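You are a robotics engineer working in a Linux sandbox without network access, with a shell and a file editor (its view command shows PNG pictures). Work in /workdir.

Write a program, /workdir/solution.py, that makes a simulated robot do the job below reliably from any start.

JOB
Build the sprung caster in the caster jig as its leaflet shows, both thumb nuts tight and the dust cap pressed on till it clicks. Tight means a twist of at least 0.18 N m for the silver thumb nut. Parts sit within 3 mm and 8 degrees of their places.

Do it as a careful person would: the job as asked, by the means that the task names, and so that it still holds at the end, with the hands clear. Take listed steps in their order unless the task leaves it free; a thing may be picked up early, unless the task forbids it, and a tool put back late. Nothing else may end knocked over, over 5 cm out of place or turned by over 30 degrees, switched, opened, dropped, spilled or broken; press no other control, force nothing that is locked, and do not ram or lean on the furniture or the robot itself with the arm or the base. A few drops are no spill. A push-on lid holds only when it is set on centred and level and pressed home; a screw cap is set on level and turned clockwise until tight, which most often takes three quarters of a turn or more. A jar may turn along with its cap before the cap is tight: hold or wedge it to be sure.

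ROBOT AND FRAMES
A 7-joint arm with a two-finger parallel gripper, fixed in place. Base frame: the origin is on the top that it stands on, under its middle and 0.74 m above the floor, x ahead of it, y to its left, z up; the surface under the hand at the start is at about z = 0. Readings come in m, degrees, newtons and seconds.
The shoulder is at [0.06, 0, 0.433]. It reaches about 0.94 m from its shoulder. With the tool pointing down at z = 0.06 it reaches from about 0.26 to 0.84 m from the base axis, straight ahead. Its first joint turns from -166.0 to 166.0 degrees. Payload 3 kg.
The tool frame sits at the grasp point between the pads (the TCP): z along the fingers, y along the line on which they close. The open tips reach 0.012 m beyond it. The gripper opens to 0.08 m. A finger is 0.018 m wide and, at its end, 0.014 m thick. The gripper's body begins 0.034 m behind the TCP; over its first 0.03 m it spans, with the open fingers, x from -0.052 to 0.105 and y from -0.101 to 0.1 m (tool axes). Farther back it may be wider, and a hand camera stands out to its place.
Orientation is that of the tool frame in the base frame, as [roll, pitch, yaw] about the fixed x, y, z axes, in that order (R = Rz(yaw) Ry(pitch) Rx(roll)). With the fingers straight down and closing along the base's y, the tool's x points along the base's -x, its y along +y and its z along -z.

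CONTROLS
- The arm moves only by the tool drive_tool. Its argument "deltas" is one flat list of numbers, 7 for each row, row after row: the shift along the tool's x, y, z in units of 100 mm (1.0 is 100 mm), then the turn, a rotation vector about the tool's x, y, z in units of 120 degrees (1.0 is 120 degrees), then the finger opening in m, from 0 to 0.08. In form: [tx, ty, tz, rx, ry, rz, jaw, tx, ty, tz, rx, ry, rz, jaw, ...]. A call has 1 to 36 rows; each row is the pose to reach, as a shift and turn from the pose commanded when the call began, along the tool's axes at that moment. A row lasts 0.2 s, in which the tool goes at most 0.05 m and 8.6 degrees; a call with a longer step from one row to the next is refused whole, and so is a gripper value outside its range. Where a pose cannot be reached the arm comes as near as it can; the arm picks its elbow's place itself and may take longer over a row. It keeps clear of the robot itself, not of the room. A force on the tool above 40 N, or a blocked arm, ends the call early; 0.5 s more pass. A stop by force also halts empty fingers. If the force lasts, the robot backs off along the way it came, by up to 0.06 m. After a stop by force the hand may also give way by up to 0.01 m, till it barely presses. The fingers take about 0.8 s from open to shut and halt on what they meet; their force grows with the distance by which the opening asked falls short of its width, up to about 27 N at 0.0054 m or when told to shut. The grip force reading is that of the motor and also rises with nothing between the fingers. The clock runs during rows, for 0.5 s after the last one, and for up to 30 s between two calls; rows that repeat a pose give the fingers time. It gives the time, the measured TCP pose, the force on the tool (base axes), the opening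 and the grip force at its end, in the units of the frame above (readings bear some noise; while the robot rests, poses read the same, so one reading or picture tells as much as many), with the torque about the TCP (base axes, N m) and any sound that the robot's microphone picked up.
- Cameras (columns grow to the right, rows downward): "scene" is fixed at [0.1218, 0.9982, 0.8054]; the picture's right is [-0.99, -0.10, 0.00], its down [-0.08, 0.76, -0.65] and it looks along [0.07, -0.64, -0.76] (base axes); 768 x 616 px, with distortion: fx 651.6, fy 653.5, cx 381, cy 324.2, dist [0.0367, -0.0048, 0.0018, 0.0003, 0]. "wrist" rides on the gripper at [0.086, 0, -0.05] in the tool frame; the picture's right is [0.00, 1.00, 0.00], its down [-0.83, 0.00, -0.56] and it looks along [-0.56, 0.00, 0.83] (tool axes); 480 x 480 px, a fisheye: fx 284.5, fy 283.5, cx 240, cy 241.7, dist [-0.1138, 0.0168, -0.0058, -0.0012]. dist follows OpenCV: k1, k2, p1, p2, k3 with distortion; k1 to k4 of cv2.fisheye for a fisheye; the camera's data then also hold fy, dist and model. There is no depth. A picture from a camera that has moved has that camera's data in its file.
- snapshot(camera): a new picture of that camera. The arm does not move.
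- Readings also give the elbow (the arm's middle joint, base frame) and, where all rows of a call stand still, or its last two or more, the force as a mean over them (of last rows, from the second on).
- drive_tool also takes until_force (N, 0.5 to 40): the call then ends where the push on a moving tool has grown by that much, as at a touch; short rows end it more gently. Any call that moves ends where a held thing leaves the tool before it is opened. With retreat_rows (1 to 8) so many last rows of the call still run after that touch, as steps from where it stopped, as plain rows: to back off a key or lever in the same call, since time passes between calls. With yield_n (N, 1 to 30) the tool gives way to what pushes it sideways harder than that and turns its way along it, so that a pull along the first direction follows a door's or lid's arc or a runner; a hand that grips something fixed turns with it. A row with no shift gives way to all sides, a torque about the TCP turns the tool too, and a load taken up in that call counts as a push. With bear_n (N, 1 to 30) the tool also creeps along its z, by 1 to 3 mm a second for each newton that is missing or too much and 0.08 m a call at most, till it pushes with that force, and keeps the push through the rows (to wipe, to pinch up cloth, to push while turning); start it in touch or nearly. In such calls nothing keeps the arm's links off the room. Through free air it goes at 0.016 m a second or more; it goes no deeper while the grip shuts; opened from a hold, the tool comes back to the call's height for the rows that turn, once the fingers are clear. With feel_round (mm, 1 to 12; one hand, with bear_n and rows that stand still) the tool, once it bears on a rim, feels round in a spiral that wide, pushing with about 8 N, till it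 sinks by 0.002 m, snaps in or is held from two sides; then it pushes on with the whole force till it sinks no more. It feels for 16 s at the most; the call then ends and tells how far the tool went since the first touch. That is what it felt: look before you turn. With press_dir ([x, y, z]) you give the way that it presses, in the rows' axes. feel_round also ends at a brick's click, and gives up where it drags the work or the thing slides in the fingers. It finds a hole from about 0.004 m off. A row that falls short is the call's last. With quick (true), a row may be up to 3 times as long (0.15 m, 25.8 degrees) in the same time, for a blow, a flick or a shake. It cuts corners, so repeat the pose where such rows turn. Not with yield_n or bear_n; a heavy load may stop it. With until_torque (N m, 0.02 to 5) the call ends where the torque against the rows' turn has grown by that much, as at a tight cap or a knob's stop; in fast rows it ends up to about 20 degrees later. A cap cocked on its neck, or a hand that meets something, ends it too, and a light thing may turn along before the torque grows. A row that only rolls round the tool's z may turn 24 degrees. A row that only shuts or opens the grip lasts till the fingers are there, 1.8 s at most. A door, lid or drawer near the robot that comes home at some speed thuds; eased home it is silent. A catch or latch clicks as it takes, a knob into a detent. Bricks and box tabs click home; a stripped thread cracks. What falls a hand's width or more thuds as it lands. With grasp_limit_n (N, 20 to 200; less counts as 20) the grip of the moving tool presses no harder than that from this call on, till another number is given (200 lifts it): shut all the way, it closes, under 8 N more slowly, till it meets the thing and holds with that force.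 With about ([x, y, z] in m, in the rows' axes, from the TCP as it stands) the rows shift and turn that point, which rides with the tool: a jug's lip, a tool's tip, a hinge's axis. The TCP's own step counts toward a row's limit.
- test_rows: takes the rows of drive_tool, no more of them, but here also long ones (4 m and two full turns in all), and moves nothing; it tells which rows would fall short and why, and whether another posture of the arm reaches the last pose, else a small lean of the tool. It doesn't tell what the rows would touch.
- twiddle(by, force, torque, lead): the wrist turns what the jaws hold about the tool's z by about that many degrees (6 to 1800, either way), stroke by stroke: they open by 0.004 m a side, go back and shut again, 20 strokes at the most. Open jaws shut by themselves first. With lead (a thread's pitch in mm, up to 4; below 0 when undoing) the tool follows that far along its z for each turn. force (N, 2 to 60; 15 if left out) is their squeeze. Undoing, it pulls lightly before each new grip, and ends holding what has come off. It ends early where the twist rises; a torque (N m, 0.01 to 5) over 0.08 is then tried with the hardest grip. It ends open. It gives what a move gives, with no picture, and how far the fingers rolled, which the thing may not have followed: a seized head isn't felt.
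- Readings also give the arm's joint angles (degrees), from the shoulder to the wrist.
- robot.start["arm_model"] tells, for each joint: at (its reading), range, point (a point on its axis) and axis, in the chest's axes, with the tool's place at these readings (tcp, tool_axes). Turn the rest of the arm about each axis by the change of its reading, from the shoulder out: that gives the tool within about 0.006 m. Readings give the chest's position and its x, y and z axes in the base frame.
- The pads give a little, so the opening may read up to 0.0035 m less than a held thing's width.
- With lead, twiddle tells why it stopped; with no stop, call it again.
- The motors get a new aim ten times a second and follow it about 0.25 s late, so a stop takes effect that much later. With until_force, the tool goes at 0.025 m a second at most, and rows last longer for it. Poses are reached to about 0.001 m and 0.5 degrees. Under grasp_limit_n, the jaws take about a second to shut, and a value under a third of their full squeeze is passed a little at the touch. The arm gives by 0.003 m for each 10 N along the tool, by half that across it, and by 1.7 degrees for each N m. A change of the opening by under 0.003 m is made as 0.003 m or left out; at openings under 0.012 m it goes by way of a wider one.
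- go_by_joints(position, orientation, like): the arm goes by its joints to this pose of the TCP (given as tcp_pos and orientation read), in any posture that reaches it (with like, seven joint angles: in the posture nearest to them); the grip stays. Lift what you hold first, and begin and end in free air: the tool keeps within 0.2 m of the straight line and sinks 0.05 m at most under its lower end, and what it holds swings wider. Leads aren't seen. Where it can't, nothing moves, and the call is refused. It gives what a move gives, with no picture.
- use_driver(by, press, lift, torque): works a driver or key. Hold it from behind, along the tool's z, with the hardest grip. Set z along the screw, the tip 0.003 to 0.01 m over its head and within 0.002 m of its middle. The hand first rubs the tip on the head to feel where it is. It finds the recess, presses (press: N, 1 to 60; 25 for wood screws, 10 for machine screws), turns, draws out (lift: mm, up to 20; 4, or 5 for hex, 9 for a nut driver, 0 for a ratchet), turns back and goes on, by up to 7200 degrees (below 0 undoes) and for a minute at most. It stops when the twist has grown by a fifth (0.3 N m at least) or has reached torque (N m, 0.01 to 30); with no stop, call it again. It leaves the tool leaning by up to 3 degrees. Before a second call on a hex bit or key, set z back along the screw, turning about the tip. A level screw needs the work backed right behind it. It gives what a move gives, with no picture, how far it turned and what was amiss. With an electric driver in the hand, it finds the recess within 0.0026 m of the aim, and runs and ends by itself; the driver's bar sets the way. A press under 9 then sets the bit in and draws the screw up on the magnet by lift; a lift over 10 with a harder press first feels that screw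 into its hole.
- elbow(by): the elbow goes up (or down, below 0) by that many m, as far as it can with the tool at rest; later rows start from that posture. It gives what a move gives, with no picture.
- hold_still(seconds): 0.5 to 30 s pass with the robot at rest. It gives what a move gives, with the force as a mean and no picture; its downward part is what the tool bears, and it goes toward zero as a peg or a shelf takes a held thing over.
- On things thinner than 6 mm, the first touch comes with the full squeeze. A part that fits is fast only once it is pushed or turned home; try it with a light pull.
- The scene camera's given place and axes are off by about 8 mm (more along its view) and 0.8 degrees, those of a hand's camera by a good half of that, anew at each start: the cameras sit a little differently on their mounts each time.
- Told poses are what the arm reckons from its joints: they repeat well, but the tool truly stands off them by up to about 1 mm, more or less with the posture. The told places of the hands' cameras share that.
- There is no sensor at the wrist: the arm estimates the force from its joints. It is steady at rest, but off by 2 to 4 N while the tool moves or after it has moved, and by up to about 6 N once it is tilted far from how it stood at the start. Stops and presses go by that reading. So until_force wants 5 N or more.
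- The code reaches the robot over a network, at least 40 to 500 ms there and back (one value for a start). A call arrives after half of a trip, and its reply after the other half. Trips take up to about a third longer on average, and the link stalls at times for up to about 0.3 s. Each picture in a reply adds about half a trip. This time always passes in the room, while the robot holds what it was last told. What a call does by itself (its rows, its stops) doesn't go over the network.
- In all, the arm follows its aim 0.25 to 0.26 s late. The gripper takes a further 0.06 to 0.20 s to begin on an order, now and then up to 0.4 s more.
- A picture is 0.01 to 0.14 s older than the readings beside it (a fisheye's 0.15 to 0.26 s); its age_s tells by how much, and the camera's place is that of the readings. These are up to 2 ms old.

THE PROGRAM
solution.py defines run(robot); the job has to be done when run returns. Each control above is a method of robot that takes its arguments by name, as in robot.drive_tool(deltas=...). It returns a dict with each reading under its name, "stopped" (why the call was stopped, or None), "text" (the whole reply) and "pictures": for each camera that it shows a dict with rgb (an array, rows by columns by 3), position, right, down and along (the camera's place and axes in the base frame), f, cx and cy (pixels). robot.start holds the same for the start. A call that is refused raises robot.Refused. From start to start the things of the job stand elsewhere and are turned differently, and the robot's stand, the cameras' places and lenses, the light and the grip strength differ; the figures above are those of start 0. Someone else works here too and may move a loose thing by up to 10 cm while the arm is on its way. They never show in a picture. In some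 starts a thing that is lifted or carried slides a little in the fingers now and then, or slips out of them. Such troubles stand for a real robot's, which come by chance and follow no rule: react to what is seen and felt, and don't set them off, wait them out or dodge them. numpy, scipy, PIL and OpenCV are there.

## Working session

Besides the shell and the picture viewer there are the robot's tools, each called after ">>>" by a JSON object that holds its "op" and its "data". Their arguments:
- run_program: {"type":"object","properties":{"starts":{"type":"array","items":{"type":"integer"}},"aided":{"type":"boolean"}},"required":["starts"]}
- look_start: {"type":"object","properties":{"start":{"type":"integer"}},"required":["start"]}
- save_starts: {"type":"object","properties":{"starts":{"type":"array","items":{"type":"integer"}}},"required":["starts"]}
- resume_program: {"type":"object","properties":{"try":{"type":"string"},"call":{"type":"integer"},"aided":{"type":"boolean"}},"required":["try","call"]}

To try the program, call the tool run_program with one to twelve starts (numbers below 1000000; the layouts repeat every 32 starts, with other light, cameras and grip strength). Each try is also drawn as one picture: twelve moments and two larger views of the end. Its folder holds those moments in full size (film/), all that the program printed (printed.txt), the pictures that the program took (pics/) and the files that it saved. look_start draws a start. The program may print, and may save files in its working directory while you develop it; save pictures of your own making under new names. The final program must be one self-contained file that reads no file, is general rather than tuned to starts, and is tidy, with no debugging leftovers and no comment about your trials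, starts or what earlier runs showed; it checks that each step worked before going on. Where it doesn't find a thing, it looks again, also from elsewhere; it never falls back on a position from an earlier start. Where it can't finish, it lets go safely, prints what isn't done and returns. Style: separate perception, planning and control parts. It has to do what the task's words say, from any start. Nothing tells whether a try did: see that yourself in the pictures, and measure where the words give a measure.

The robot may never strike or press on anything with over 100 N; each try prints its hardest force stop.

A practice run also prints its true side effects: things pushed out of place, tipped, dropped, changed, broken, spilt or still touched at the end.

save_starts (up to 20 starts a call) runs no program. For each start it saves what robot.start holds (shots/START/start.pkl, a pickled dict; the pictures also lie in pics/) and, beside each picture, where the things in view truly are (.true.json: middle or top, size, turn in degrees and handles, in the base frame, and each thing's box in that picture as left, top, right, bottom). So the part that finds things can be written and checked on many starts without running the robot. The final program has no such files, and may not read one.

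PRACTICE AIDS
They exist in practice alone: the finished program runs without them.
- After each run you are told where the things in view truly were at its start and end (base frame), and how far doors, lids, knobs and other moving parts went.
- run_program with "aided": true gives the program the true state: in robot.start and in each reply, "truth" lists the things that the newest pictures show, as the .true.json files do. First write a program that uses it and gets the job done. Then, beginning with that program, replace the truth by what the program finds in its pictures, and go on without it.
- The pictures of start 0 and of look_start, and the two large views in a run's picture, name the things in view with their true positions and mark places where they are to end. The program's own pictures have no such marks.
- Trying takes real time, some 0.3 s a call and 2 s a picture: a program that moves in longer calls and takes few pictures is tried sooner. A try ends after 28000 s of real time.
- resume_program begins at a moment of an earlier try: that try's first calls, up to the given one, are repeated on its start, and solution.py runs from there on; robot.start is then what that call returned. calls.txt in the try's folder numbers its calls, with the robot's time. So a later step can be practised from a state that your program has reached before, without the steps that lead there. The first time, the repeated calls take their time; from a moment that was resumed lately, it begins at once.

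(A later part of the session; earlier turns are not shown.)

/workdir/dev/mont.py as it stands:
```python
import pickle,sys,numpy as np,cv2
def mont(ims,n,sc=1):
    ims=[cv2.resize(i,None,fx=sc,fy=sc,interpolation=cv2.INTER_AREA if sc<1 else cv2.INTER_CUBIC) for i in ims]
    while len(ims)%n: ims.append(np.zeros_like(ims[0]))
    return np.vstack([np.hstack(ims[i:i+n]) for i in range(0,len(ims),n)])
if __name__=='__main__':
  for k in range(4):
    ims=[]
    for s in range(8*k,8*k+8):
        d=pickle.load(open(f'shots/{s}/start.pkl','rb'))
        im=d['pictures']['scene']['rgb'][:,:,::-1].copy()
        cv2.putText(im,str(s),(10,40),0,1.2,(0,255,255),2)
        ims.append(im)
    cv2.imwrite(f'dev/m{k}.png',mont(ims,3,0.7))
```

```bash
cd /workdir; cat > dev/base.py <<'E'
import numpy as np, cv2, pickle, os, time
from scipy.spatial.transform import Rotation as Rot
np.set_printoptions(precision=4,suppress=True,linewidth=160)
def Rof(o): return Rot.from_euler('xyz',o,degrees=True).as_matrix()
def down(yaw):
    return Rot.from_euler('z',yaw,degrees=True).as_matrix()@np.diag([-1.,1,-1])
class Arm:
    def __init__(s,robot):
        s.r=robot; s.take(robot.start); s.jaw=0.08; s.n=0
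    def take(s,o):
        s.o=o; s.p=np.array(o['tcp_pos']); s.R=Rof(o['orientation']); return o
    def rows(s,p,R,jaw,step=0.04,ang=8,hold=0):
        d=s.R.T@(np.array(p)-s.p); rv=Rot.from_matrix(s.R.T@R).as_rotvec(degrees=True)
        n=int(max(1,np.ceil(np.linalg.norm(d)/step),np.ceil(np.linalg.norm(rv)/ang)))
        rows=[[*(d*10*k/n),*(rv/120*k/n),jaw] for k in range(1,n+1)]
        return rows+[rows[-1]]*hold
    def go(s,p,R=None,jaw=None,step=0.04,ang=8,hold=0,**kw):
        R=s.R if R is None else R
        if jaw is not None: s.jaw=jaw
        while True:
            rows=s.rows(p,R,s.jaw,step,ang,hold)
            o=s.take(s.r.drive_tool(deltas=[float(v) for r in rows[:36] for v in r],**kw))
            if len(rows)<=36 or o['stopped']: break
        if o['stopped']: print('stopped',o['stopped'])
        return o
    def snap(s,name,cam='wrist'):
        o=s.r.snapshot(camera=cam)
        pickle.dump(o,open(name+'.pkl','wb'))
        return o
CAMP=np.array([0.086,0,-0.05]); CAMR=np.array([[0,1,0],[-0.8267,0,-0.5625],[-0.5625,0,0.8267]]).T
E
cat dev/base.py > solution.py; cat >> solution.py <<'E'
def run(robot):
    print(os.getcwd(), os.path.exists('/workdir/dev/base.py'))
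    a=Arm(robot)
    print(robot.start.keys())
    T=[t for t in robot.start['truth'] if t['name']=='caster leaflet'][0] if isinstance(robot.start['truth'],list) else robot.start['truth']
    print(T)
    c=np.array(T['centre']); yaw=np.radians(T['yaw'])
    u=np.array([np.cos(yaw),np.sin(yaw),0]); n=np.array([np.sin(yaw),-np.cos(yaw),0])
    if n@c>0: n=-n
    th=np.arctan2(-n[1],-n[0])
    R=down(np.degrees(th))@Rot.from_euler('y',-20,degrees=True).as_matrix()
    print(R)
    k=0
    for du in (0.13,0,-0.13):
        for h,b in ((0.30,0.12),(0.22,0.17)):
            p=c+u*du+n*b; p[2]=h
            o=a.go(p,R)
            if k==0: print(o['text'],o.keys(),o['pictures'].keys())
            a.snap(f'leaf{k}');k+=1
E
```

```text
(no output)
```

>>> {"op": "run_program", "data": {"starts": [3], "aided": true}}

```text
start 3: the program ran to its end; ended at 14 s after 12 calls; force stops 0; side effects: none; picture: runs/003_start3/film.png
truly, at the start (base frame, m): studded fork leg middle [0.537, 0.357, 0.032], turned 29.0 degrees; plain fork leg middle [0.309, -0.114, 0.021], turned -106.0 degrees; gold axle spacer middle [0.734, 0.311, 0.022], turned -135.0 degrees; blue-sealed bearing middle [0.783, 0.262, 0.022], turned -135.0 degrees; gold axle spacer middle [0.695, 0.273, 0.022], turned -135.0 degrees; blue-sealed bearing middle [0.744, 0.223, 0.022], turned -135.0 degrees; black crush tube middle [0.577, 0.268, 0.023], turned -135.0 degrees; yellow urethane wheel middle [0.368, 0.249, 0.015], turned -67.0 degrees; green bumper middle [0.77, 0.367, 0.02], turned 3.0 degrees; fork crown middle [0.376, -0.13, 0.03], turned 95.0 degrees; stem barrel middle [0.463, -0.102, 0.026], turned -119.0 degrees; silver thumb nut middle [0.845, 0.291, 0.008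], turned -98.0 degrees; silver thumb nut middle [0.414, -0.041, 0.013], turned -12.0 degrees; black dust cap middle [0.446, -0.159, 0.026], turned 79.0 degrees; narrow caster kitting board middle [0.375, -0.133, 0.012], turned -106.0 degrees; caster leaflet middle [0.747, -0.182, 0.133], turned -133.0 degrees
truly, at the end (base frame, m): studded fork leg middle [0.537, 0.357, 0.032], turned 29.0 degrees; plain fork leg middle [0.309, -0.114, 0.021], turned -106.0 degrees; gold axle spacer middle [0.734, 0.311, 0.022], turned -135.0 degrees; blue-sealed bearing middle [0.783, 0.262, 0.022], turned -135.0 degrees; gold axle spacer middle [0.695, 0.273, 0.022], turned -135.0 degrees; blue-sealed bearing middle [0.744, 0.223, 0.022], turned -135.0 degrees; black crush tube middle [0.577, 0.268, 0.023], turned -135.0 degrees; yellow urethane wheel middle [0.368, 0.249, 0.015], turned -67.0 degrees; green bumper middle [0.77, 0.367, 0.02], turned 3.0 degrees; fork crown middle [0.376, -0.13, 0.03], turned 95.0 degrees; stem barrel middle [0.463, -0.102, 0.026], turned -119.0 degrees; silver thumb nut middle [0.845, 0.291, 0.008], turned -98.0 degrees; silver thumb nut middle [0.414, -0.041, 0.013], turned -12.0 degrees; black dust cap middle [0.446, -0.159, 0.026], turned 79.0 degrees; caster leaflet middle [0.747, -0.182, 0.133], turned -133.0 degrees; wide caster kitting board middle [0.677, 0.255, 0.012], turned -135.0 degrees
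/workdir/runs/003_start3 True
dict_keys(['stopped', 'text', 'clock', 'tcp_pos', 'orientation', 'wrist_force', 'moment', 'gripper_width', 'gripper_force', 'joint angles', 'elbow', 'chest position', 'chest axes', 'truth', 'pictures', 'arm_model'])
{'name': 'caster leaflet', 'centre': [0.747, -0.182, 0.133], 'size': [0.42, 0.193, 0.265], 'yaw': -133.0, 'tilt': 0, 'foot_top_z': [0.0, 0.265]}
[[-0.6872  0.682   0.2501]
 [ 0.6409  0.7314 -0.2333]
 [-0.342   0.     -0.9397]]
clock: 2.0
tcp_pos: [0.571, -0.1963, 0.3006]
orientation: [179.7, 19.9, 136.7]
wrist_force: [-0.1, -1.9, -1.1]
moment: [0.02, -0.04, -0.02]
gripper_width: 0.0799
gripper_force: 0.0
joint angles: [-9.8, 5.9, -11.8, 139.2, -20.0, 17.4, 40.2]
elbow: [0.1683, -0.0359, 0.739]
joints allow a turn about the tool's z of: [80.0, -250.0]
chest position: [0.0, 0.0001, 0.4329]
chest axes: [[1.0, 0.0, 0.0], [0.0, 1.0, 0.0], [0.0, 0.0, 1.0]] dict_keys(['stopped', 'text', 'clock', 'tcp_pos', 'orientation', 'wrist_force', 'moment', 'gripper_width', 'gripper_force', 'joint angles', 'elbow', "joints allow a turn about the tool's z of", 'chest position', 'chest axes', 'truth', 'pictures']) dict_keys([])
```

```bash
cd /workdir; ls runs/003_start3 runs/003_start3/pics; cat runs/003_start3/calls.txt; python3 - <<'E'
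import pickle,cv2,sys
sys.path.insert(0,'dev')
from mont import mont
ims=[pickle.load(open(f'runs/003_start3/leaf{k}.pkl','rb'))['pictures']['wrist']['rgb'][::-1,::-1,::-1].copy() for k in range(6)]
cv2.imwrite('dev/v.png',mont(ims,3))
E
```

```text
runs/003_start3:
calls.txt
film
film.png
leaf0.pkl
leaf1.pkl
leaf2.pkl
leaf3.pkl
leaf4.pkl
leaf5.pkl
pics
printed.txt
solution.py

runs/003_start3/pics:
000_scene.json
000_scene.png
000_wrist.json
000_wrist.png
002_wrist.json
002_wrist.png
004_wrist.json
004_wrist.png
007_wrist.json
007_wrist.png
009_wrist.json
009_wrist.png
011_wrist.json
011_wrist.png
014_wrist.json
014_wrist.png
1 2.0 s drive_tool
2 2.4 s snapshot
3 4.0 s drive_tool
4 4.4 s snapshot
5 6.5 s drive_tool
6 6.8 s snapshot
7 8.5 s drive_tool
8 8.9 s snapshot
9 10.9 s drive_tool
10 11.3 s snapshot
11 13.1 s drive_tool
12 13.5 s snapshot
```

View /workdir/dev/v.png

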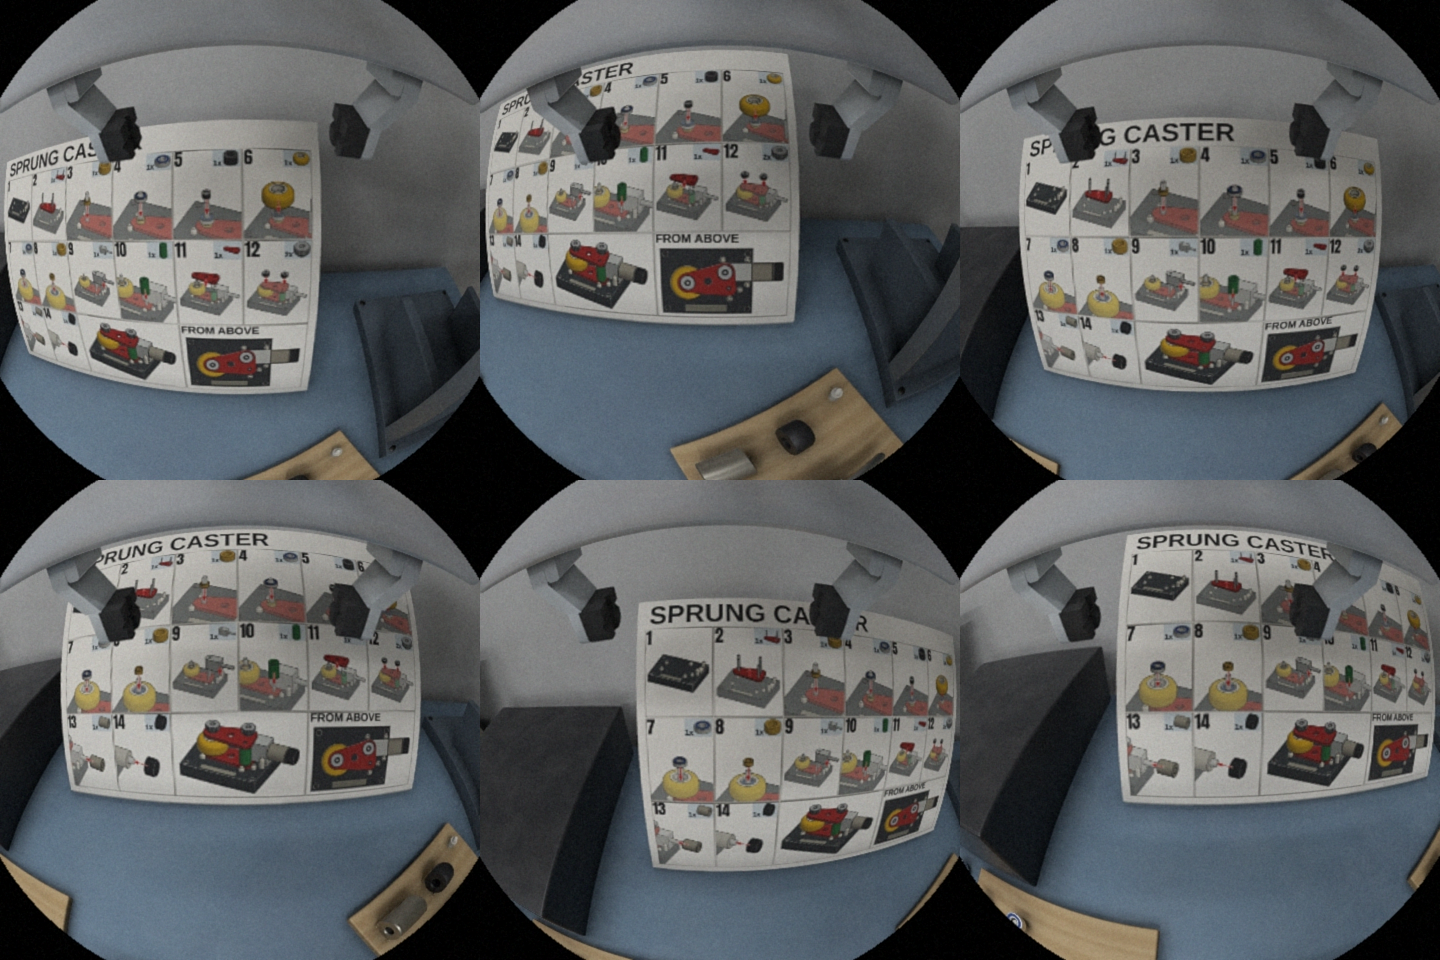

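```bash
cd /workdir; cat >> dev/base.py <<'E'
class Cam:
    def __init__(s,p):
        s.pos=np.array(p['position'],float); s.R=np.array([p['right'],p['down'],p['along']],float).T
        u,_,vt=np.linalg.svd(s.R); s.R=u@vt
        s.f=np.array([p['f'],p['fy']]); s.c=np.array([p['cx'],p['cy']]); s.d=np.array(p['dist'],float); s.fish=p['model']=='fisheye'
        s.rgb=p.get('rgb')
    def proj(s,P):
        Q=(np.asarray(P,float)-s.pos)@s.R
        if s.fish:
            r=np.hypot(Q[...,0],Q[...,1])+1e-12; t=np.arctan2(r,Q[...,2]); t=np.minimum(t,1.3); t2=t*t
            k=t*(1+t2*(s.d[0]+t2*(s.d[1]+t2*(s.d[2]+t2*s.d[3]))))/r
            return Q[...,:2]*k[...,None]*s.f+s.c
        x=Q[...,0]/Q[...,2];y=Q[...,1]/Q[...,2];r2=x*x+y*y;k1,k2,p1,p2,k3=s.d
        k=1+r2*(k1+r2*(k2+r2*k3))
        return np.stack([x*k+2*p1*x*y+p2*(r2+2*x*x),y*k+p1*(r2+2*y*y)+2*p2*x*y],-1)*s.f+s.c
    def ray(s,uv):
        uv=np.asarray(uv,float); m=(uv-s.c)/s.f
        if s.fish:
            td=np.hypot(m[...,0],m[...,1])+1e-12; t=td.copy()
            for _ in range(12):
                t2=t*t; t=td/(1+t2*(s.d[0]+t2*(s.d[1]+t2*(s.d[2]+t2*s.d[3])))); t=np.minimum(t,1.4)
            Q=np.concatenate([m*(np.sin(t)/td)[...,None],np.cos(t)[...,None]],-1)
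        else:
            q=cv2.undistortPoints(m.reshape(-1,1,2),np.eye(3),s.d).reshape(m.shape)
            Q=np.concatenate([q,np.ones_like(q[...,:1])],-1); Q/=np.linalg.norm(Q,axis=-1,keepdims=True)
        return Q@s.R.T
    def hit(s,uv,z):
        r=s.ray(uv); return s.pos+r*((z-s.pos[2])/r[...,2])[...,None]
    def plane(s,o,a,b,w,h,res):
        X,Y=np.meshgrid((np.arange(w)-w/2)*res,(np.arange(h)-h/2)*res)
        P=np.array(o)+X[...,None]*np.array(a)+Y[...,None]*np.array(b)
        uv=s.proj(P).astype(np.float32)
        return cv2.remap(s.rgb,uv[...,0],uv[...,1],cv2.INTER_CUBIC)
def tri(cams,uvs):
    A=np.zeros((3,3));b=np.zeros(3)
    for c,uv in zip(cams,uvs):
        r=c.ray(uv);M=np.eye(3)-np.outer(r,r);A+=M;b+=M@c.pos
    return np.linalg.solve(A,b)
def ld(f,cam='wrist'): return Cam(pickle.load(open(f,'rb'))['pictures'][cam])
E
python3 - <<'E'
import sys; sys.path.insert(0,'dev')
from base import *
C=[ld(f'runs/003_start3/leaf{k}.pkl') for k in range(6)]
f=lambda x,y:(479-x%480,479-y%480)
print('TR',tri([C[0],C[1],C[2]],[f(318,122),f(789,53),f(1372,143)]))
print('BR',tri([C[0],C[1],C[3]],[f(308,389),f(794,321),f(413,788)]))
print('BL',tri([C[3],C[4],C[5]],[f(70,790),f(653,866),f(1123,801)]))
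print('TL',tri([C[4],C[5]],[f(639,603),f(1126,534)]))
E
```

```text
TR [ 0.6493 -0.3778  0.2612]
BR [ 0.5342 -0.2705  0.0053]
BL [0.8244 0.0345 0.0008]
TL [ 0.9293 -0.0633  0.2623]
```

```bash
cd /workdir; cat > solution.py <<'E'
import sys; sys.path.insert(0,'/workdir/dev')
from base import *
def run(robot):
    a=Arm(robot)
    TR=np.array([0.6493,-0.3778,0.2612]);BR=np.array([0.5342,-0.2705,0.003]);BL=np.array([0.8244,0.0345,0.003])
    u=BR-BL;u/=np.linalg.norm(u); v=TR-BR; v-=u*(u@v); H=np.linalg.norm(v); v/=H; n=np.cross(u,v)
    print(u,v,n,H)
    z=-(n*np.cos(0.3)+v*np.sin(0.3)); y=-u; x=np.cross(y,z); R=np.array([x,y,z]).T
    print(R)
    k=0
    a.go(BR-u*0.06+v*0.24+n*0.12,R)
    for h in (0.235,0.15,0.075):
        for du in ((0.37,0.28,0.19,0.1,0.04) if h!=0.15 else (0.04,0.1,0.19,0.28,0.37)):
            tgt=BL+u*du+v*h
            cam=tgt+n*0.105-v*0.012
            p=cam-R@CAMP
            o=a.go(p,R)
            print(k,p,o['tcp_pos'],o['orientation'])
            a.snap(f'leaf{k}');k+=1
E
```

```text
(no output)
```

>>> {"op": "run_program", "data": {"starts": [3]}}

```text
start 3: the program ran to its end; ended at 34 s after 31 calls; force stops 0; side effects: none; picture: runs/004_start3/film.png
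truly, at the start (base frame, m): studded fork leg middle [0.537, 0.357, 0.032], turned 29.0 degrees; plain fork leg middle [0.309, -0.114, 0.021], turned -106.0 degrees; gold axle spacer middle [0.734, 0.311, 0.022], turned -135.0 degrees; blue-sealed bearing middle [0.783, 0.262, 0.022], turned -135.0 degrees; gold axle spacer middle [0.695, 0.273, 0.022], turned -135.0 degrees; blue-sealed bearing middle [0.744, 0.223, 0.022], turned -135.0 degrees; black crush tube middle [0.577, 0.268, 0.023], turned -135.0 degrees; yellow urethane wheel middle [0.368, 0.249, 0.015], turned -67.0 degrees; green bumper middle [0.77, 0.367, 0.02], turned 3.0 degrees; fork crown middle [0.376, -0.13, 0.03], turned 95.0 degrees; stem barrel middle [0.463, -0.102, 0.026], turned -119.0 degrees; silver thumb nut middle [0.845, 0.291, 0.008], turned -98.0 degrees; silver thumb nut middle [0.414, -0.041, 0.013], turned -12.0 degrees; black dust cap middle [0.446, -0.159, 0.026], turned 79.0 degrees; narrow caster kitting board middle [0.375, -0.133, 0.012], turned -106.0 degrees; caster leaflet middle [0.747, -0.182, 0.133], turned -133.0 degrees
truly, at the end (base frame, m): studded fork leg middle [0.537, 0.357, 0.032], turned 29.0 degrees; plain fork leg middle [0.309, -0.114, 0.021], turned -106.0 degrees; gold axle spacer middle [0.734, 0.311, 0.022], turned -135.0 degrees; blue-sealed bearing middle [0.783, 0.262, 0.022], turned -135.0 degrees; gold axle spacer middle [0.695, 0.273, 0.022], turned -135.0 degrees; blue-sealed bearing middle [0.744, 0.223, 0.022], turned -135.0 degrees; black crush tube middle [0.577, 0.268, 0.023], turned -135.0 degrees; yellow urethane wheel middle [0.368, 0.249, 0.015], turned -67.0 degrees; green bumper middle [0.77, 0.367, 0.02], turned 3.0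 degrees; fork crown middle [0.376, -0.13, 0.03], turned 95.0 degrees; stem barrel middle [0.463, -0.102, 0.026], turned -119.0 degrees; silver thumb nut middle [0.845, 0.291, 0.008], turned -98.0 degrees; silver thumb nut middle [0.414, -0.041, 0.013], turned -12.0 degrees; black dust cap middle [0.446, -0.159, 0.026], turned 79.0 degrees; caster leaflet middle [0.747, -0.182, 0.133], turned -133.0 degrees; wide caster kitting board middle [0.677, 0.255, 0.012], turned -135.0 degrees
[-0.6893 -0.7245  0.    ] [ 0.377  -0.3587  0.8539] [-0.6186  0.5886  0.5204] 0.3023672690387602
[[-0.543   0.6893  0.4796]
 [ 0.5166  0.7245 -0.4563]
 [-0.662  -0.     -0.7495]]
0 [ 0.6591 -0.319   0.2675] [0.6585, -0.3182, 0.2666] [-179.9, 41.3, 136.7]
1 [ 0.7212 -0.2538  0.2675] [0.7226, -0.2548, 0.2683] [-179.9, 41.4, 136.1]
2 [ 0.7832 -0.1886  0.2675] [0.7827, -0.1885, 0.2676] [179.8, 41.7, 136.3]
3 [ 0.8453 -0.1234  0.2675] [0.8445, -0.1231, 0.2675] [-179.9, 41.1, 136.4]
4 [ 0.8866 -0.0799  0.2675] [0.8863, -0.0793, 0.2675] [179.9, 41.3, 136.6]
5 [ 0.8546 -0.0494  0.1949] [0.8561, -0.0498, 0.195] [179.8, 41.7, 136.1]
6 [ 0.8132 -0.0929  0.1949] [0.8129, -0.0926, 0.1953] [179.8, 41.5, 136.7]
7 [ 0.7512 -0.1581  0.1949] [0.7509, -0.1589, 0.1949] [179.9, 41.4, 136.3]
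8 [ 0.6891 -0.2233  0.1949] [0.6889, -0.2222, 0.1958] [179.9, 41.4, 136.3]
9 [ 0.6271 -0.2885  0.1949] [0.6271, -0.2887, 0.1956] [-179.5, 41.7, 136.7]
10 [ 0.5988 -0.2616  0.1309] [0.599, -0.2609, 0.1311] [-179.8, 41.6, 136.5]
11 [ 0.6609 -0.1964  0.1309] [0.6604, -0.1974, 0.1307] [179.8, 40.9, 136.1]
12 [ 0.7229 -0.1312  0.1309] [0.7229, -0.131, 0.131] [180.0, 41.5, 136.3]
13 [ 0.7849 -0.066   0.1309] [0.784, -0.0653, 0.1305] [-179.9, 41.5, 136.8]
14 [ 0.8263 -0.0225  0.1309] [0.8263, -0.0226, 0.131] [180.0, 41.7, 136.2]
```

```bash
cd /workdir; python3 - <<'E'
import sys; sys.path.insert(0,'dev')
from base import *
from mont import mont
TR=np.array([0.6493,-0.3778,0.2612]);BR=np.array([0.5342,-0.2705,0.003]);BL=np.array([0.8244,0.0345,0.003])
u=BR-BL;u/=np.linalg.norm(u); v=TR-BR; v-=u*(u@v); H=np.linalg.norm(v); v/=H
k=0;ims={}
for h in (0.235,0.15,0.075):
    for du in ((0.37,0.28,0.19,0.1,0.04) if h!=0.15 else (0.04,0.1,0.19,0.28,0.37)):
        c=ld(f'runs/004_start3/leaf{k}.pkl');k+=1
        ims[(-h,du)]=c.plane(BL+u*du+v*(h-0.02),u,-v,520,440,0.00025)[:,:,::-1]
L=[ims[k] for k in sorted(ims)]
cv2.imwrite('dev/v.png',mont(L[:9],3))
cv2.imwrite('dev/v2.png',mont(L[9:],3))
E
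```

```text
(no output)
```

View /workdir/dev/v.png

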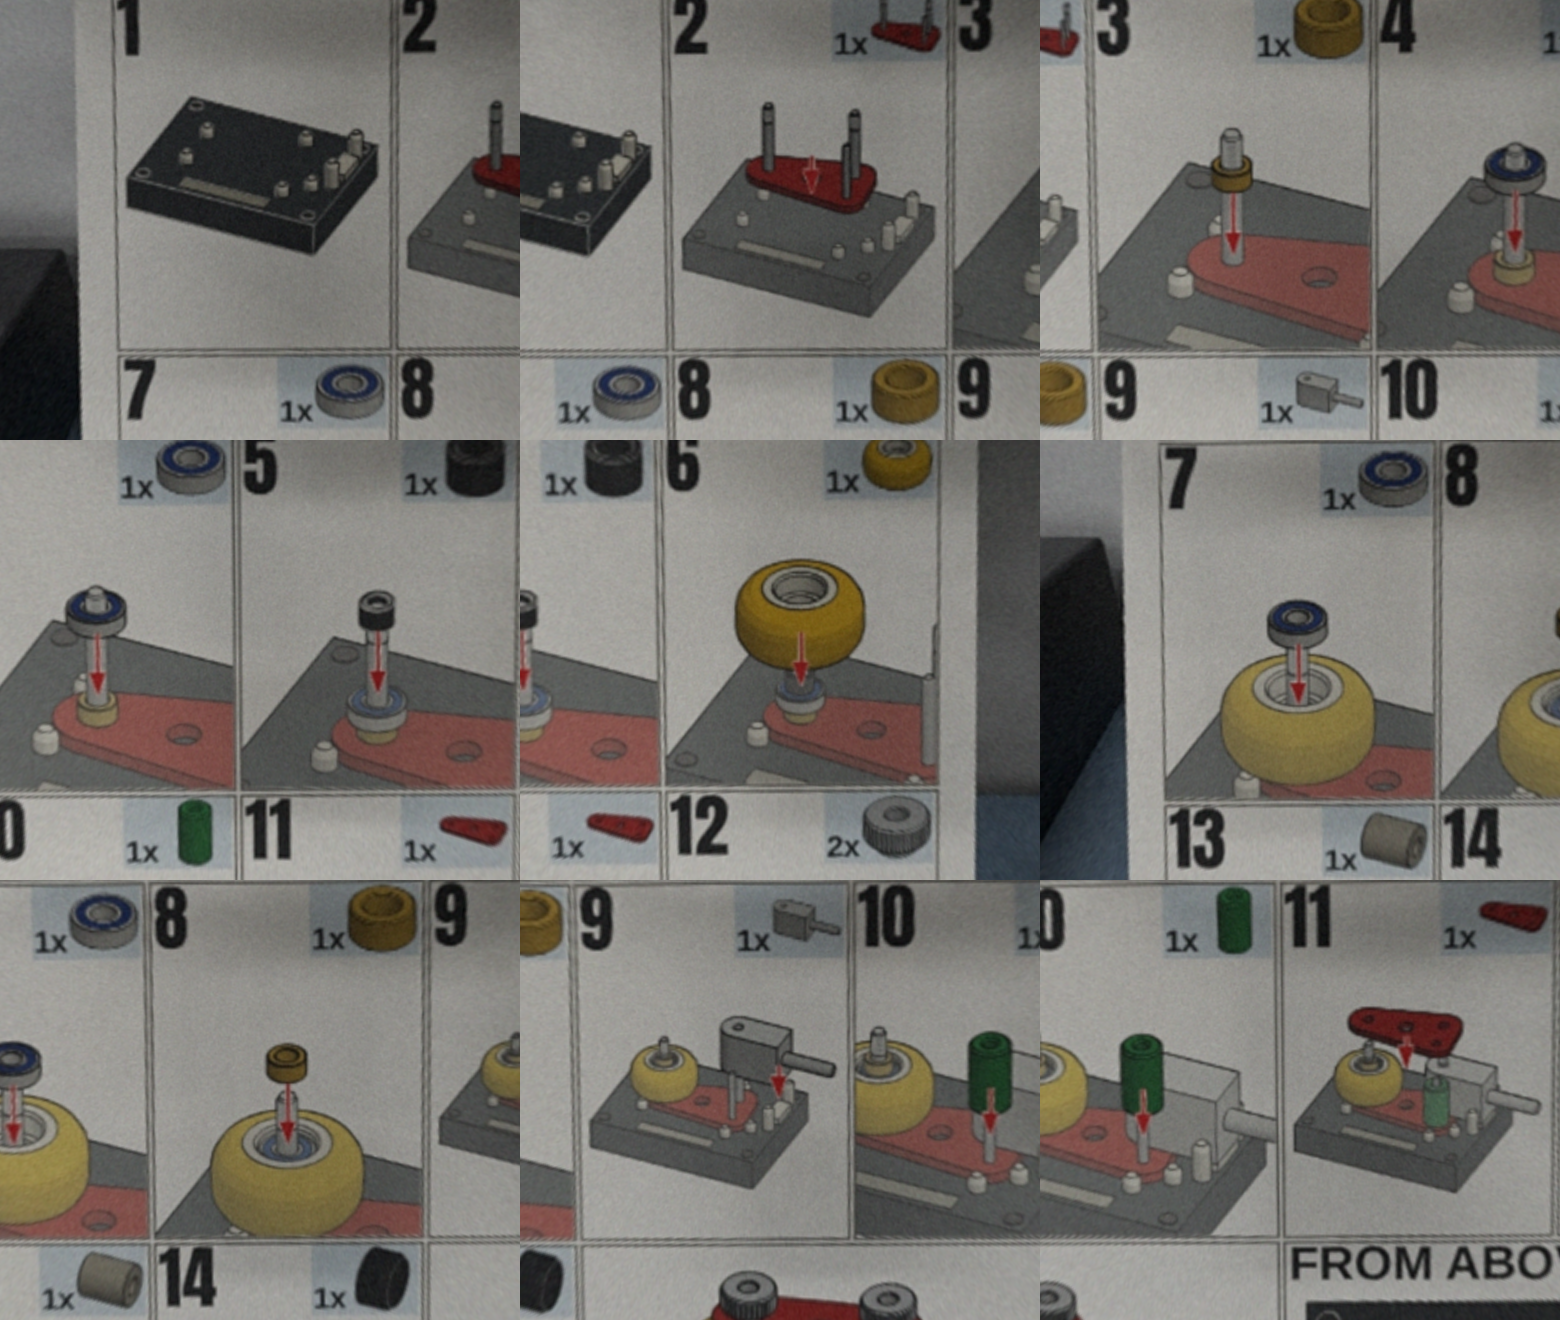

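View /workdir/dev/v2.png

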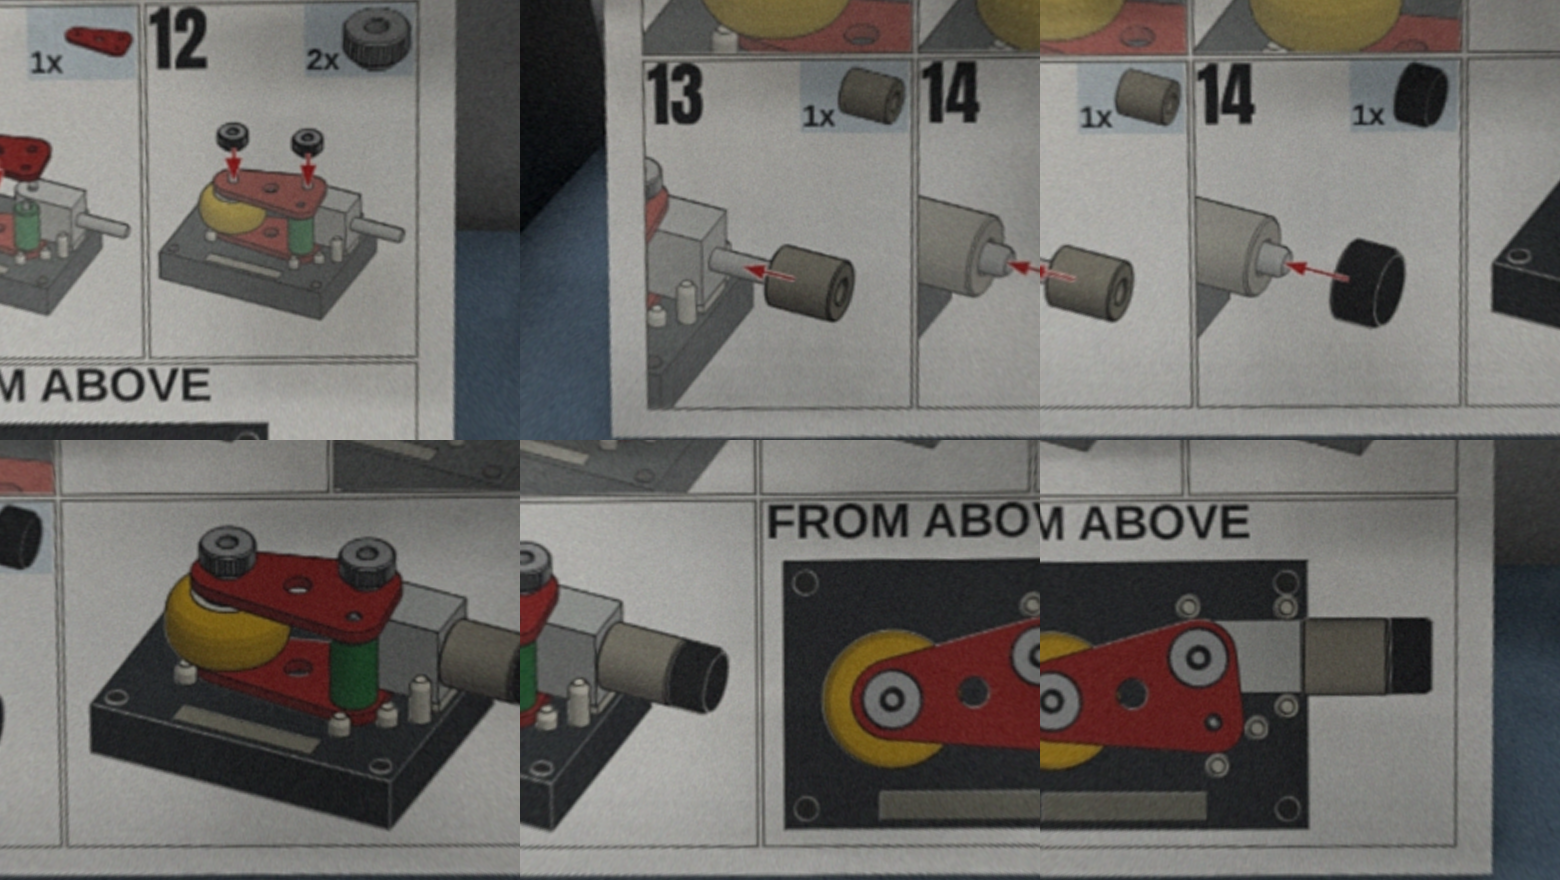

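```bash
cd /workdir
python3 - <<'E'
import sys; sys.path.insert(0,'dev')
from base import *
from mont import mont
ims=[]
for s in (3,10):
    c=ld(f'shots/{s}/start.pkl','scene')
    im=c.plane([0.5,0.1,0.02],[0,-1,0],[-1,0,0],800,800,0.001)[:,:,::-1].copy()
    for k in range(0,800,100):
        cv2.line(im,(k,0),(k,800),(255,255,255),1);cv2.line(im,(0,k),(800,k),(255,255,255),1)
        cv2.putText(im,'%.1f'%(0.1-(k-400)/1000),(k+2,15),0,0.5,(0,255,255));cv2.putText(im,'%.1f'%(0.5-(k-400)/1000),(2,k-3),0,0.5,(0,255,255))
    ims.append(im)
cv2.imwrite('dev/v.png',mont(ims,2,0.8))
E
```

```text
(no output)
```

View /workdir/dev/v.png

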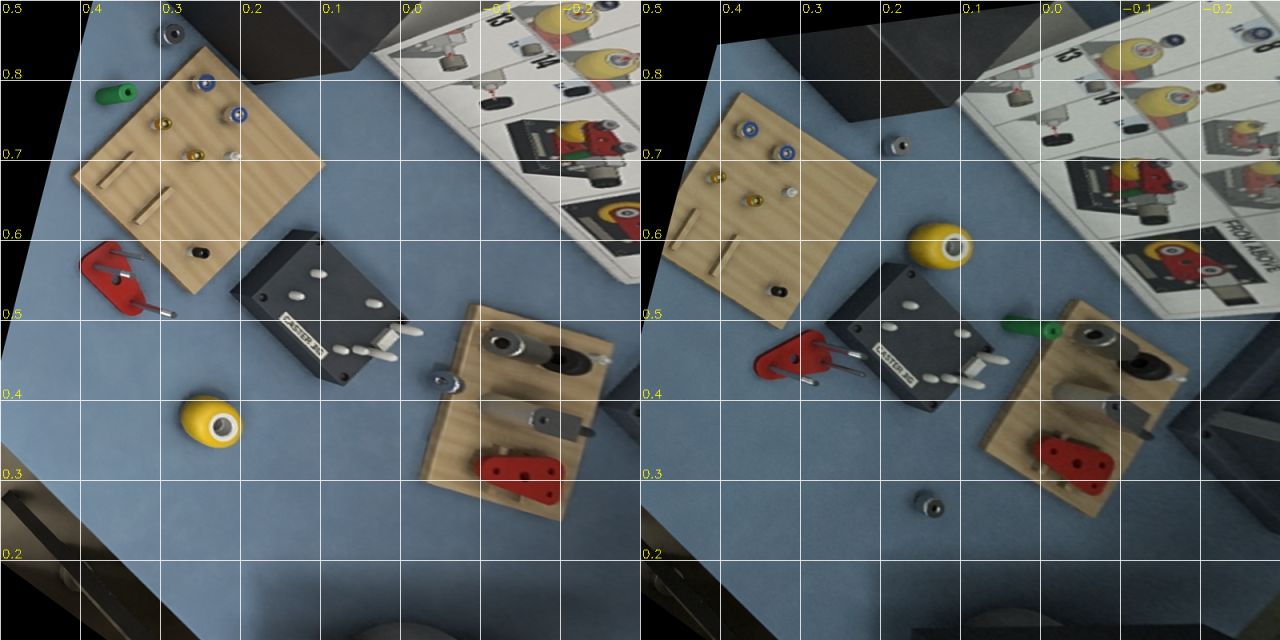

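```bash
cd /workdir; cat >> dev/base.py <<'E'
def view(tgt,yaw,tilt,dist,off=0):
    """tool pose; yaw: heading of the camera; tilt>0 turns the view toward straight down; off: degrees above the picture's middle"""
    R=down(yaw)@Rot.from_euler('y',tilt,degrees=True).as_matrix()
    a=np.radians(34.2-off); d=R@np.array([-np.sin(a),0,np.cos(a)])
    return np.array(tgt)-d*dist-R@CAMP,R
E
cat > solution.py <<'E'
import sys; sys.path.insert(0,'/workdir/dev')
from base import *
def run(robot):
    a=Arm(robot)
    def shot(n,tgt,yaw,tilt,dist,off=0):
        p,R=view(tgt,yaw,tilt,dist,off)
        if np.linalg.norm(p-a.p)>0.05:
            a.go([a.p[0],a.p[1],max(a.p[2],0.14)]); a.go([p[0],p[1],max(p[2],0.14)],R)
        o=a.go(p,R,hold=2); a.snap(n); print(n,p,a.p,o['orientation'],o['joint angles'])
    J=[0.52,0.10,0.025]
    k=0
    for yaw,tilt,dist,off in [(0,0,0.2,0),(0,0,0.17,15),(0,25,0.17,5),(45,20,0.17,5),(90,20,0.17,5),(90,0,0.2,0),(135,10,0.18,10),(45,-15,0.22,0),(-45,0,0.17,10),(-45,30,0.16,0),(-90,15,0.17,5),(-120,0,0.2,5)]:
        shot(f'jig{k}',J,yaw,tilt,dist,off);k+=1
    shot('x',J,0,0,0.3)
    for n,t in [('leg',[0.537,0.357,0.02]),('wheel',[0.368,0.249,0.02]),('tube',[0.577,0.268,0.02]),('sp',[0.72,0.26,0.02]),('plain',[0.309,-0.114,0.02]),('crown',[0.376,-0.13,0.03]),('barrel',[0.455,-0.13,0.026]),('nut',[0.414,-0.041,0.013])]:
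        for k,(yaw,tilt,dist,off) in enumerate([(0,20,0.15,10),(70,0,0.15,12),(-70,0,0.15,12)]):
            if n in('leg',): dist+=0.04
            if n in('crown','barrel','plain','nut'): dist+=0.02
            shot(f'{n}{k}',t,yaw,tilt,dist,off)
    shot('x',J,0,0,0.3)
    for k,w in enumerate((0.08,0.06,0.04,0.02,0.0)):
        o=a.go(a.p,jaw=w,hold=5);a.snap(f'fing{k}');print(o['gripper_width'],o['gripper_force'])
E
```

```text
(no output)
```

>>> {"op": "run_program", "data": {"starts": [3]}}

```text
start 3: the program ran to its end; ended at 221 s after 136 calls; force stops 0; side effects: none; picture: runs/005_start3/film.png
truly, at the start (base frame, m): studded fork leg middle [0.537, 0.357, 0.032], turned 29.0 degrees; plain fork leg middle [0.309, -0.114, 0.021], turned -106.0 degrees; gold axle spacer middle [0.734, 0.311, 0.022], turned -135.0 degrees; blue-sealed bearing middle [0.783, 0.262, 0.022], turned -135.0 degrees; gold axle spacer middle [0.695, 0.273, 0.022], turned -135.0 degrees; blue-sealed bearing middle [0.744, 0.223, 0.022], turned -135.0 degrees; black crush tube middle [0.577, 0.268, 0.023], turned -135.0 degrees; yellow urethane wheel middle [0.368, 0.249, 0.015], turned -67.0 degrees; green bumper middle [0.77, 0.367, 0.02], turned 3.0 degrees; fork crown middle [0.376, -0.13, 0.03], turned 95.0 degrees; stem barrel middle [0.463, -0.102, 0.026], turned -119.0 degrees; silver thumb nut middle [0.845, 0.291, 0.008], turned -98.0 degrees; silver thumb nut middle [0.414, -0.041, 0.013], turned -12.0 degrees; black dust cap middle [0.446, -0.159, 0.026], turned 79.0 degrees; narrow caster kitting board middle [0.375, -0.133, 0.012], turned -106.0 degrees; caster leaflet middle [0.747, -0.182, 0.133], turned -133.0 degrees
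truly, at the end (base frame, m): studded fork leg middle [0.537, 0.357, 0.032], turned 29.0 degrees; plain fork leg middle [0.309, -0.114, 0.021], turned -106.0 degrees; gold axle spacer middle [0.734, 0.311, 0.022], turned -135.0 degrees; blue-sealed bearing middle [0.783, 0.262, 0.022], turned -135.0 degrees; gold axle spacer middle [0.695, 0.273, 0.022], turned -135.0 degrees; blue-sealed bearing middle [0.744, 0.223, 0.022], turned -135.0 degrees; black crush tube middle [0.577, 0.268, 0.023], turned -135.0 degrees; yellow urethane wheel middle [0.368, 0.249, 0.015], turned -67.0 degrees; green bumper middle [0.77, 0.367, 0.02], turned 3.0 degrees; fork crown middle [0.376, -0.13, 0.03], turned 95.0 degrees; stem barrel middle [0.463, -0.102, 0.026], turned -119.0 degrees; silver thumb nut middle [0.845, 0.291, 0.008], turned -98.0 degrees; silver thumb nut middle [0.414, -0.041, 0.013], turned -12.0 degrees; black dust cap middle [0.446, -0.159, 0.026], turned 79.0 degrees; narrow caster kitting board middle [0.375, -0.133, 0.012], turned -106.0 degrees; wide caster kitting board middle [0.677, 0.255, 0.012], turned -135.0 degrees
7, 6.7, -33.3]
wheel2 [0.378  0.2214 0.1089] [0.3782 0.221  0.1085] [-179.9, -0.1, 110.3] [62.3, 24.8, -16.8, 150.5, 51.2, 9.0, 66.0]
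tube0 [0.6297 0.268  0.0932] [0.6295 0.2683 0.0928] [-179.9, -20.3, 179.8] [35.9, 54.5, -15.4, 86.2, 23.8, 61.7, 9.5]
tube1 [0.587  0.2956 0.1089] [0.5865 0.2951 0.1086] [179.7, 0.3, -109.7] [35.0, 40.6, -5.4, 112.5, 8.6, 27.3, -47.0]
tube2 [0.587  0.2404 0.1089] [0.5869 0.2403 0.1085] [-179.6, 0.1, 110.3] [56.4, 43.9, -29.8, 115.3, 40.8, 31.8, 67.3]
sp0 [0.7727 0.26   0.0932] [0.7544 0.2576 0.1392] [-179.1, -17.9, 173.7] [21.5, 80.0, -10.1, 29.1, 16.5, 88.3, 21.5]
sp1 [0.73   0.2876 0.1089] [0.7297 0.2882 0.109 ] [179.9, 0.0, -110.0] [25.7, 58.2, -3.1, 76.9, 3.9, 45.1, -48.8]
sp2 [0.73   0.2324 0.1089] [0.7305 0.2326 0.1096] [-180.0, -0.2, 109.9] [40.9, 59.4, -27.4, 82.4, 33.4, 46.5, 71.8]
plain0 [ 0.3603 -0.114   0.1131] [ 0.3603 -0.1149  0.1129] [-179.7, -20.0, 179.9] [17.1, 21.6, -29.7, 154.6, 13.4, 26.8, -25.7]
plain1 [ 0.3164 -0.0935  0.1274] [ 0.3166 -0.0936  0.1268] [-179.8, 0.1, -110.2] [-27.5, 13.1, 16.7, 172.7, 33.6, -6.6, -114.4]
plain2 [ 0.3164 -0.1345  0.1274] [ 0.3167 -0.1342  0.128 ] [180.0, -0.2, 109.8] [-4.1, 14.7, -6.7, 164.8, 69.2, 2.0, -9.6]
crown0 [ 0.4273 -0.13    0.1231] [ 0.4271 -0.1302  0.1231] [-180.0, -19.6, 179.5] [11.5, 24.4, -25.9, 143.1, 10.4, 34.3, -23.2]
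crown1 [ 0.3834 -0.1095  0.1374] [ 0.384  -0.1091  0.137 ] [179.7, 0.2, -109.9] [-17.3, 12.8, -0.3, 163.9, 4.4, 3.6, -92.1]
crown2 [ 0.3834 -0.1505  0.1374] [ 0.3825 -0.1506  0.1373] [179.8, 0.4, 109.9] [9.4, 16.6, -23.0, 158.5, 47.3, 8.5, 10.3]
barrel0 [ 0.5063 -0.13    0.1191] [ 0.507  -0.1301  0.1192] [179.6, -20.1, 179.9] [10.0, 32.6, -23.3, 127.4, 12.6, 43.0, -22.7]
barrel1 [ 0.4624 -0.1095  0.1334] [ 0.4619 -0.1094  0.1327] [179.8, -0.2, -110.2] [-10.6, 19.3, -3.4, 150.7, 5.3, 10.3, -88.8]
barrel2 [ 0.4624 -0.1505  0.1334] [ 0.4625 -0.1506  0.1331] [179.6, -0.2, 110.1] [14.6, 24.1, -27.2, 145.9, 42.9, 16.4, 17.7]
nut0 [ 0.4653 -0.041   0.1061] [ 0.4656 -0.041   0.1063] [179.8, -19.6, 179.8] [19.1, 28.5, -21.2, 138.1, 16.5, 36.1, -16.5]
nut1 [ 0.4214 -0.0205  0.1204] [ 0.4214 -0.0198  0.1197] [179.6, -0.5, -110.5] [1.3, 18.2, -2.3, 159.3, 7.5, 3.2, -77.9]
nut2 [ 0.4214 -0.0615  0.1204] [ 0.421  -0.0616  0.12  ] [179.6, -0.1, 110.1] [22.9, 21.6, -20.4, 154.2, 56.3, 9.1, 17.8]
x [0.4374 0.1    0.2231] [0.4374 0.1    0.2228] [179.9, -0.1, -180.0] [50.6, -1.5, -36.2, 158.1, -1.9, 23.2, 16.2]
0.0799 0.1
0.0599 0.1
0.04 0.1
0.02 0.0
0.0 30.7
```

```bash
cd /workdir; head -14 runs/005_start3/printed.txt; cat > dev/show.py <<'E'
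import sys; sys.path.insert(0,'/workdir/dev')
from base import *
from mont import mont
# usage: show.py dir ncols scale [crop x0,y0,x1,y1] names...
d=sys.argv[1];n=int(sys.argv[2]);sc=float(sys.argv[3]);names=sys.argv[4:];crop=None
if ',' in names[0]: crop=list(map(int,names[0].split(',')));names=names[1:]
ims=[]
for k in names:
    f=f'{d}/{k}'
    if k.endswith('.png'): im=cv2.imread(f)
    else:
        P=pickle.load(open(f+'.pkl','rb'))['pictures']; im=list(P.values())[0]['rgb'][:,:,::-1].copy()
    if crop: im=im[crop[1]:crop[3],crop[0]:crop[2]].copy()
    im=(255*(im/255.)**0.75).astype(np.uint8)
    im=cv2.resize(im,None,fx=sc,fy=sc,interpolation=cv2.INTER_AREA if sc<1 else cv2.INTER_CUBIC)
    cv2.putText(im,k,(5,15),0,0.5,(0,255,255),1); ims.append(im)
cv2.imwrite('/workdir/dev/v.png',mont(ims,n))
E
python3 dev/show.py runs/005_start3 3 1.1 jig0 jig2 jig4 jig6 jig9 jig11
```

```text
jig0 [0.4936 0.1    0.1404] [0.4934 0.1001 0.1405] [180.0, 0.0, -179.9] [11.1, 20.1, 1.4, 146.2, -2.2, 13.7, 14.5]
jig1 [0.5501 0.1    0.1355] [0.5506 0.1007 0.1357] [-180.0, 0.0, 180.0] [9.9, 26.1, 1.4, 135.4, -2.0, 18.5, 13.0]
jig2 [0.5644 0.1    0.1129] [0.5633 0.0993 0.1128] [179.9, -24.6, 180.0] [5.7, 37.8, 4.3, 113.2, 1.9, 53.3, 8.2]
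jig3 [0.5458 0.1258 0.1164] [0.5469 0.1264 0.1166] [179.9, -20.3, -135.2] [10.6, 33.9, 5.9, 120.5, -18.2, 45.4, -13.7]
jig4 [0.52   0.1365 0.1164] [0.5192 0.1359 0.1157] [-179.8, -19.8, -90.0] [13.5, 29.2, 5.1, 131.4, -41.9, 33.1, -33.8]
jig5 [0.52   0.0736 0.1404] [0.5203 0.0739 0.1411] [179.7, -0.1, -89.6] [-11.7, 23.4, 17.0, 141.3, -22.4, 17.8, -65.0]
jig6 [0.4975 0.1225 0.1353] [0.4976 0.1224 0.1354] [-179.8, -10.0, -45.3] [1.8, 22.9, 8.9, 142.5, -52.9, 14.6, -73.5]
jig7 [0.4701 0.0501 0.1427] [0.4699 0.0494 0.1429] [179.8, 15.0, -134.6] [-29.7, 22.0, 28.1, 157.3, -11.1, -6.8, -38.6]
jig8 [0.5315 0.0885 0.1301] [0.5315 0.089  0.1301] [179.9, 0.4, 135.4] [29.0, 26.2, -14.7, 138.6, 21.6, 16.8, 39.7]
jig9 [0.5467 0.0733 0.0983] [0.5469 0.0725 0.0979] [-180.0, -30.1, 134.7] [8.0, 37.2, -5.1, 118.9, 33.5, 50.4, 21.0]
jig10 [0.52   0.0716 0.1193] [0.5195 0.0715 0.1193] [-179.9, -15.3, 90.2] [16.1, 26.4, -5.7, 137.6, 53.9, 21.9, 49.5]
jig11 [0.5258 0.11   0.1496] [0.5264 0.1106 0.1504] [179.5, 0.2, 60.0] [46.9, 25.5, -28.5, 138.7, 32.5, 21.5, 110.2]
x [0.4374 0.1    0.2231] [0.4382 0.1002 0.2237] [180.0, -0.2, 179.9] [35.9, -1.3, -21.3, 157.8, -1.0, 23.6, 15.6]
leg0 [0.5868 0.357  0.1331] [0.5872 0.357  0.1332] [179.9, -20.3, 180.0] [37.9, 49.0, -7.8, 88.1, 18.7, 62.1, 20.3]
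```

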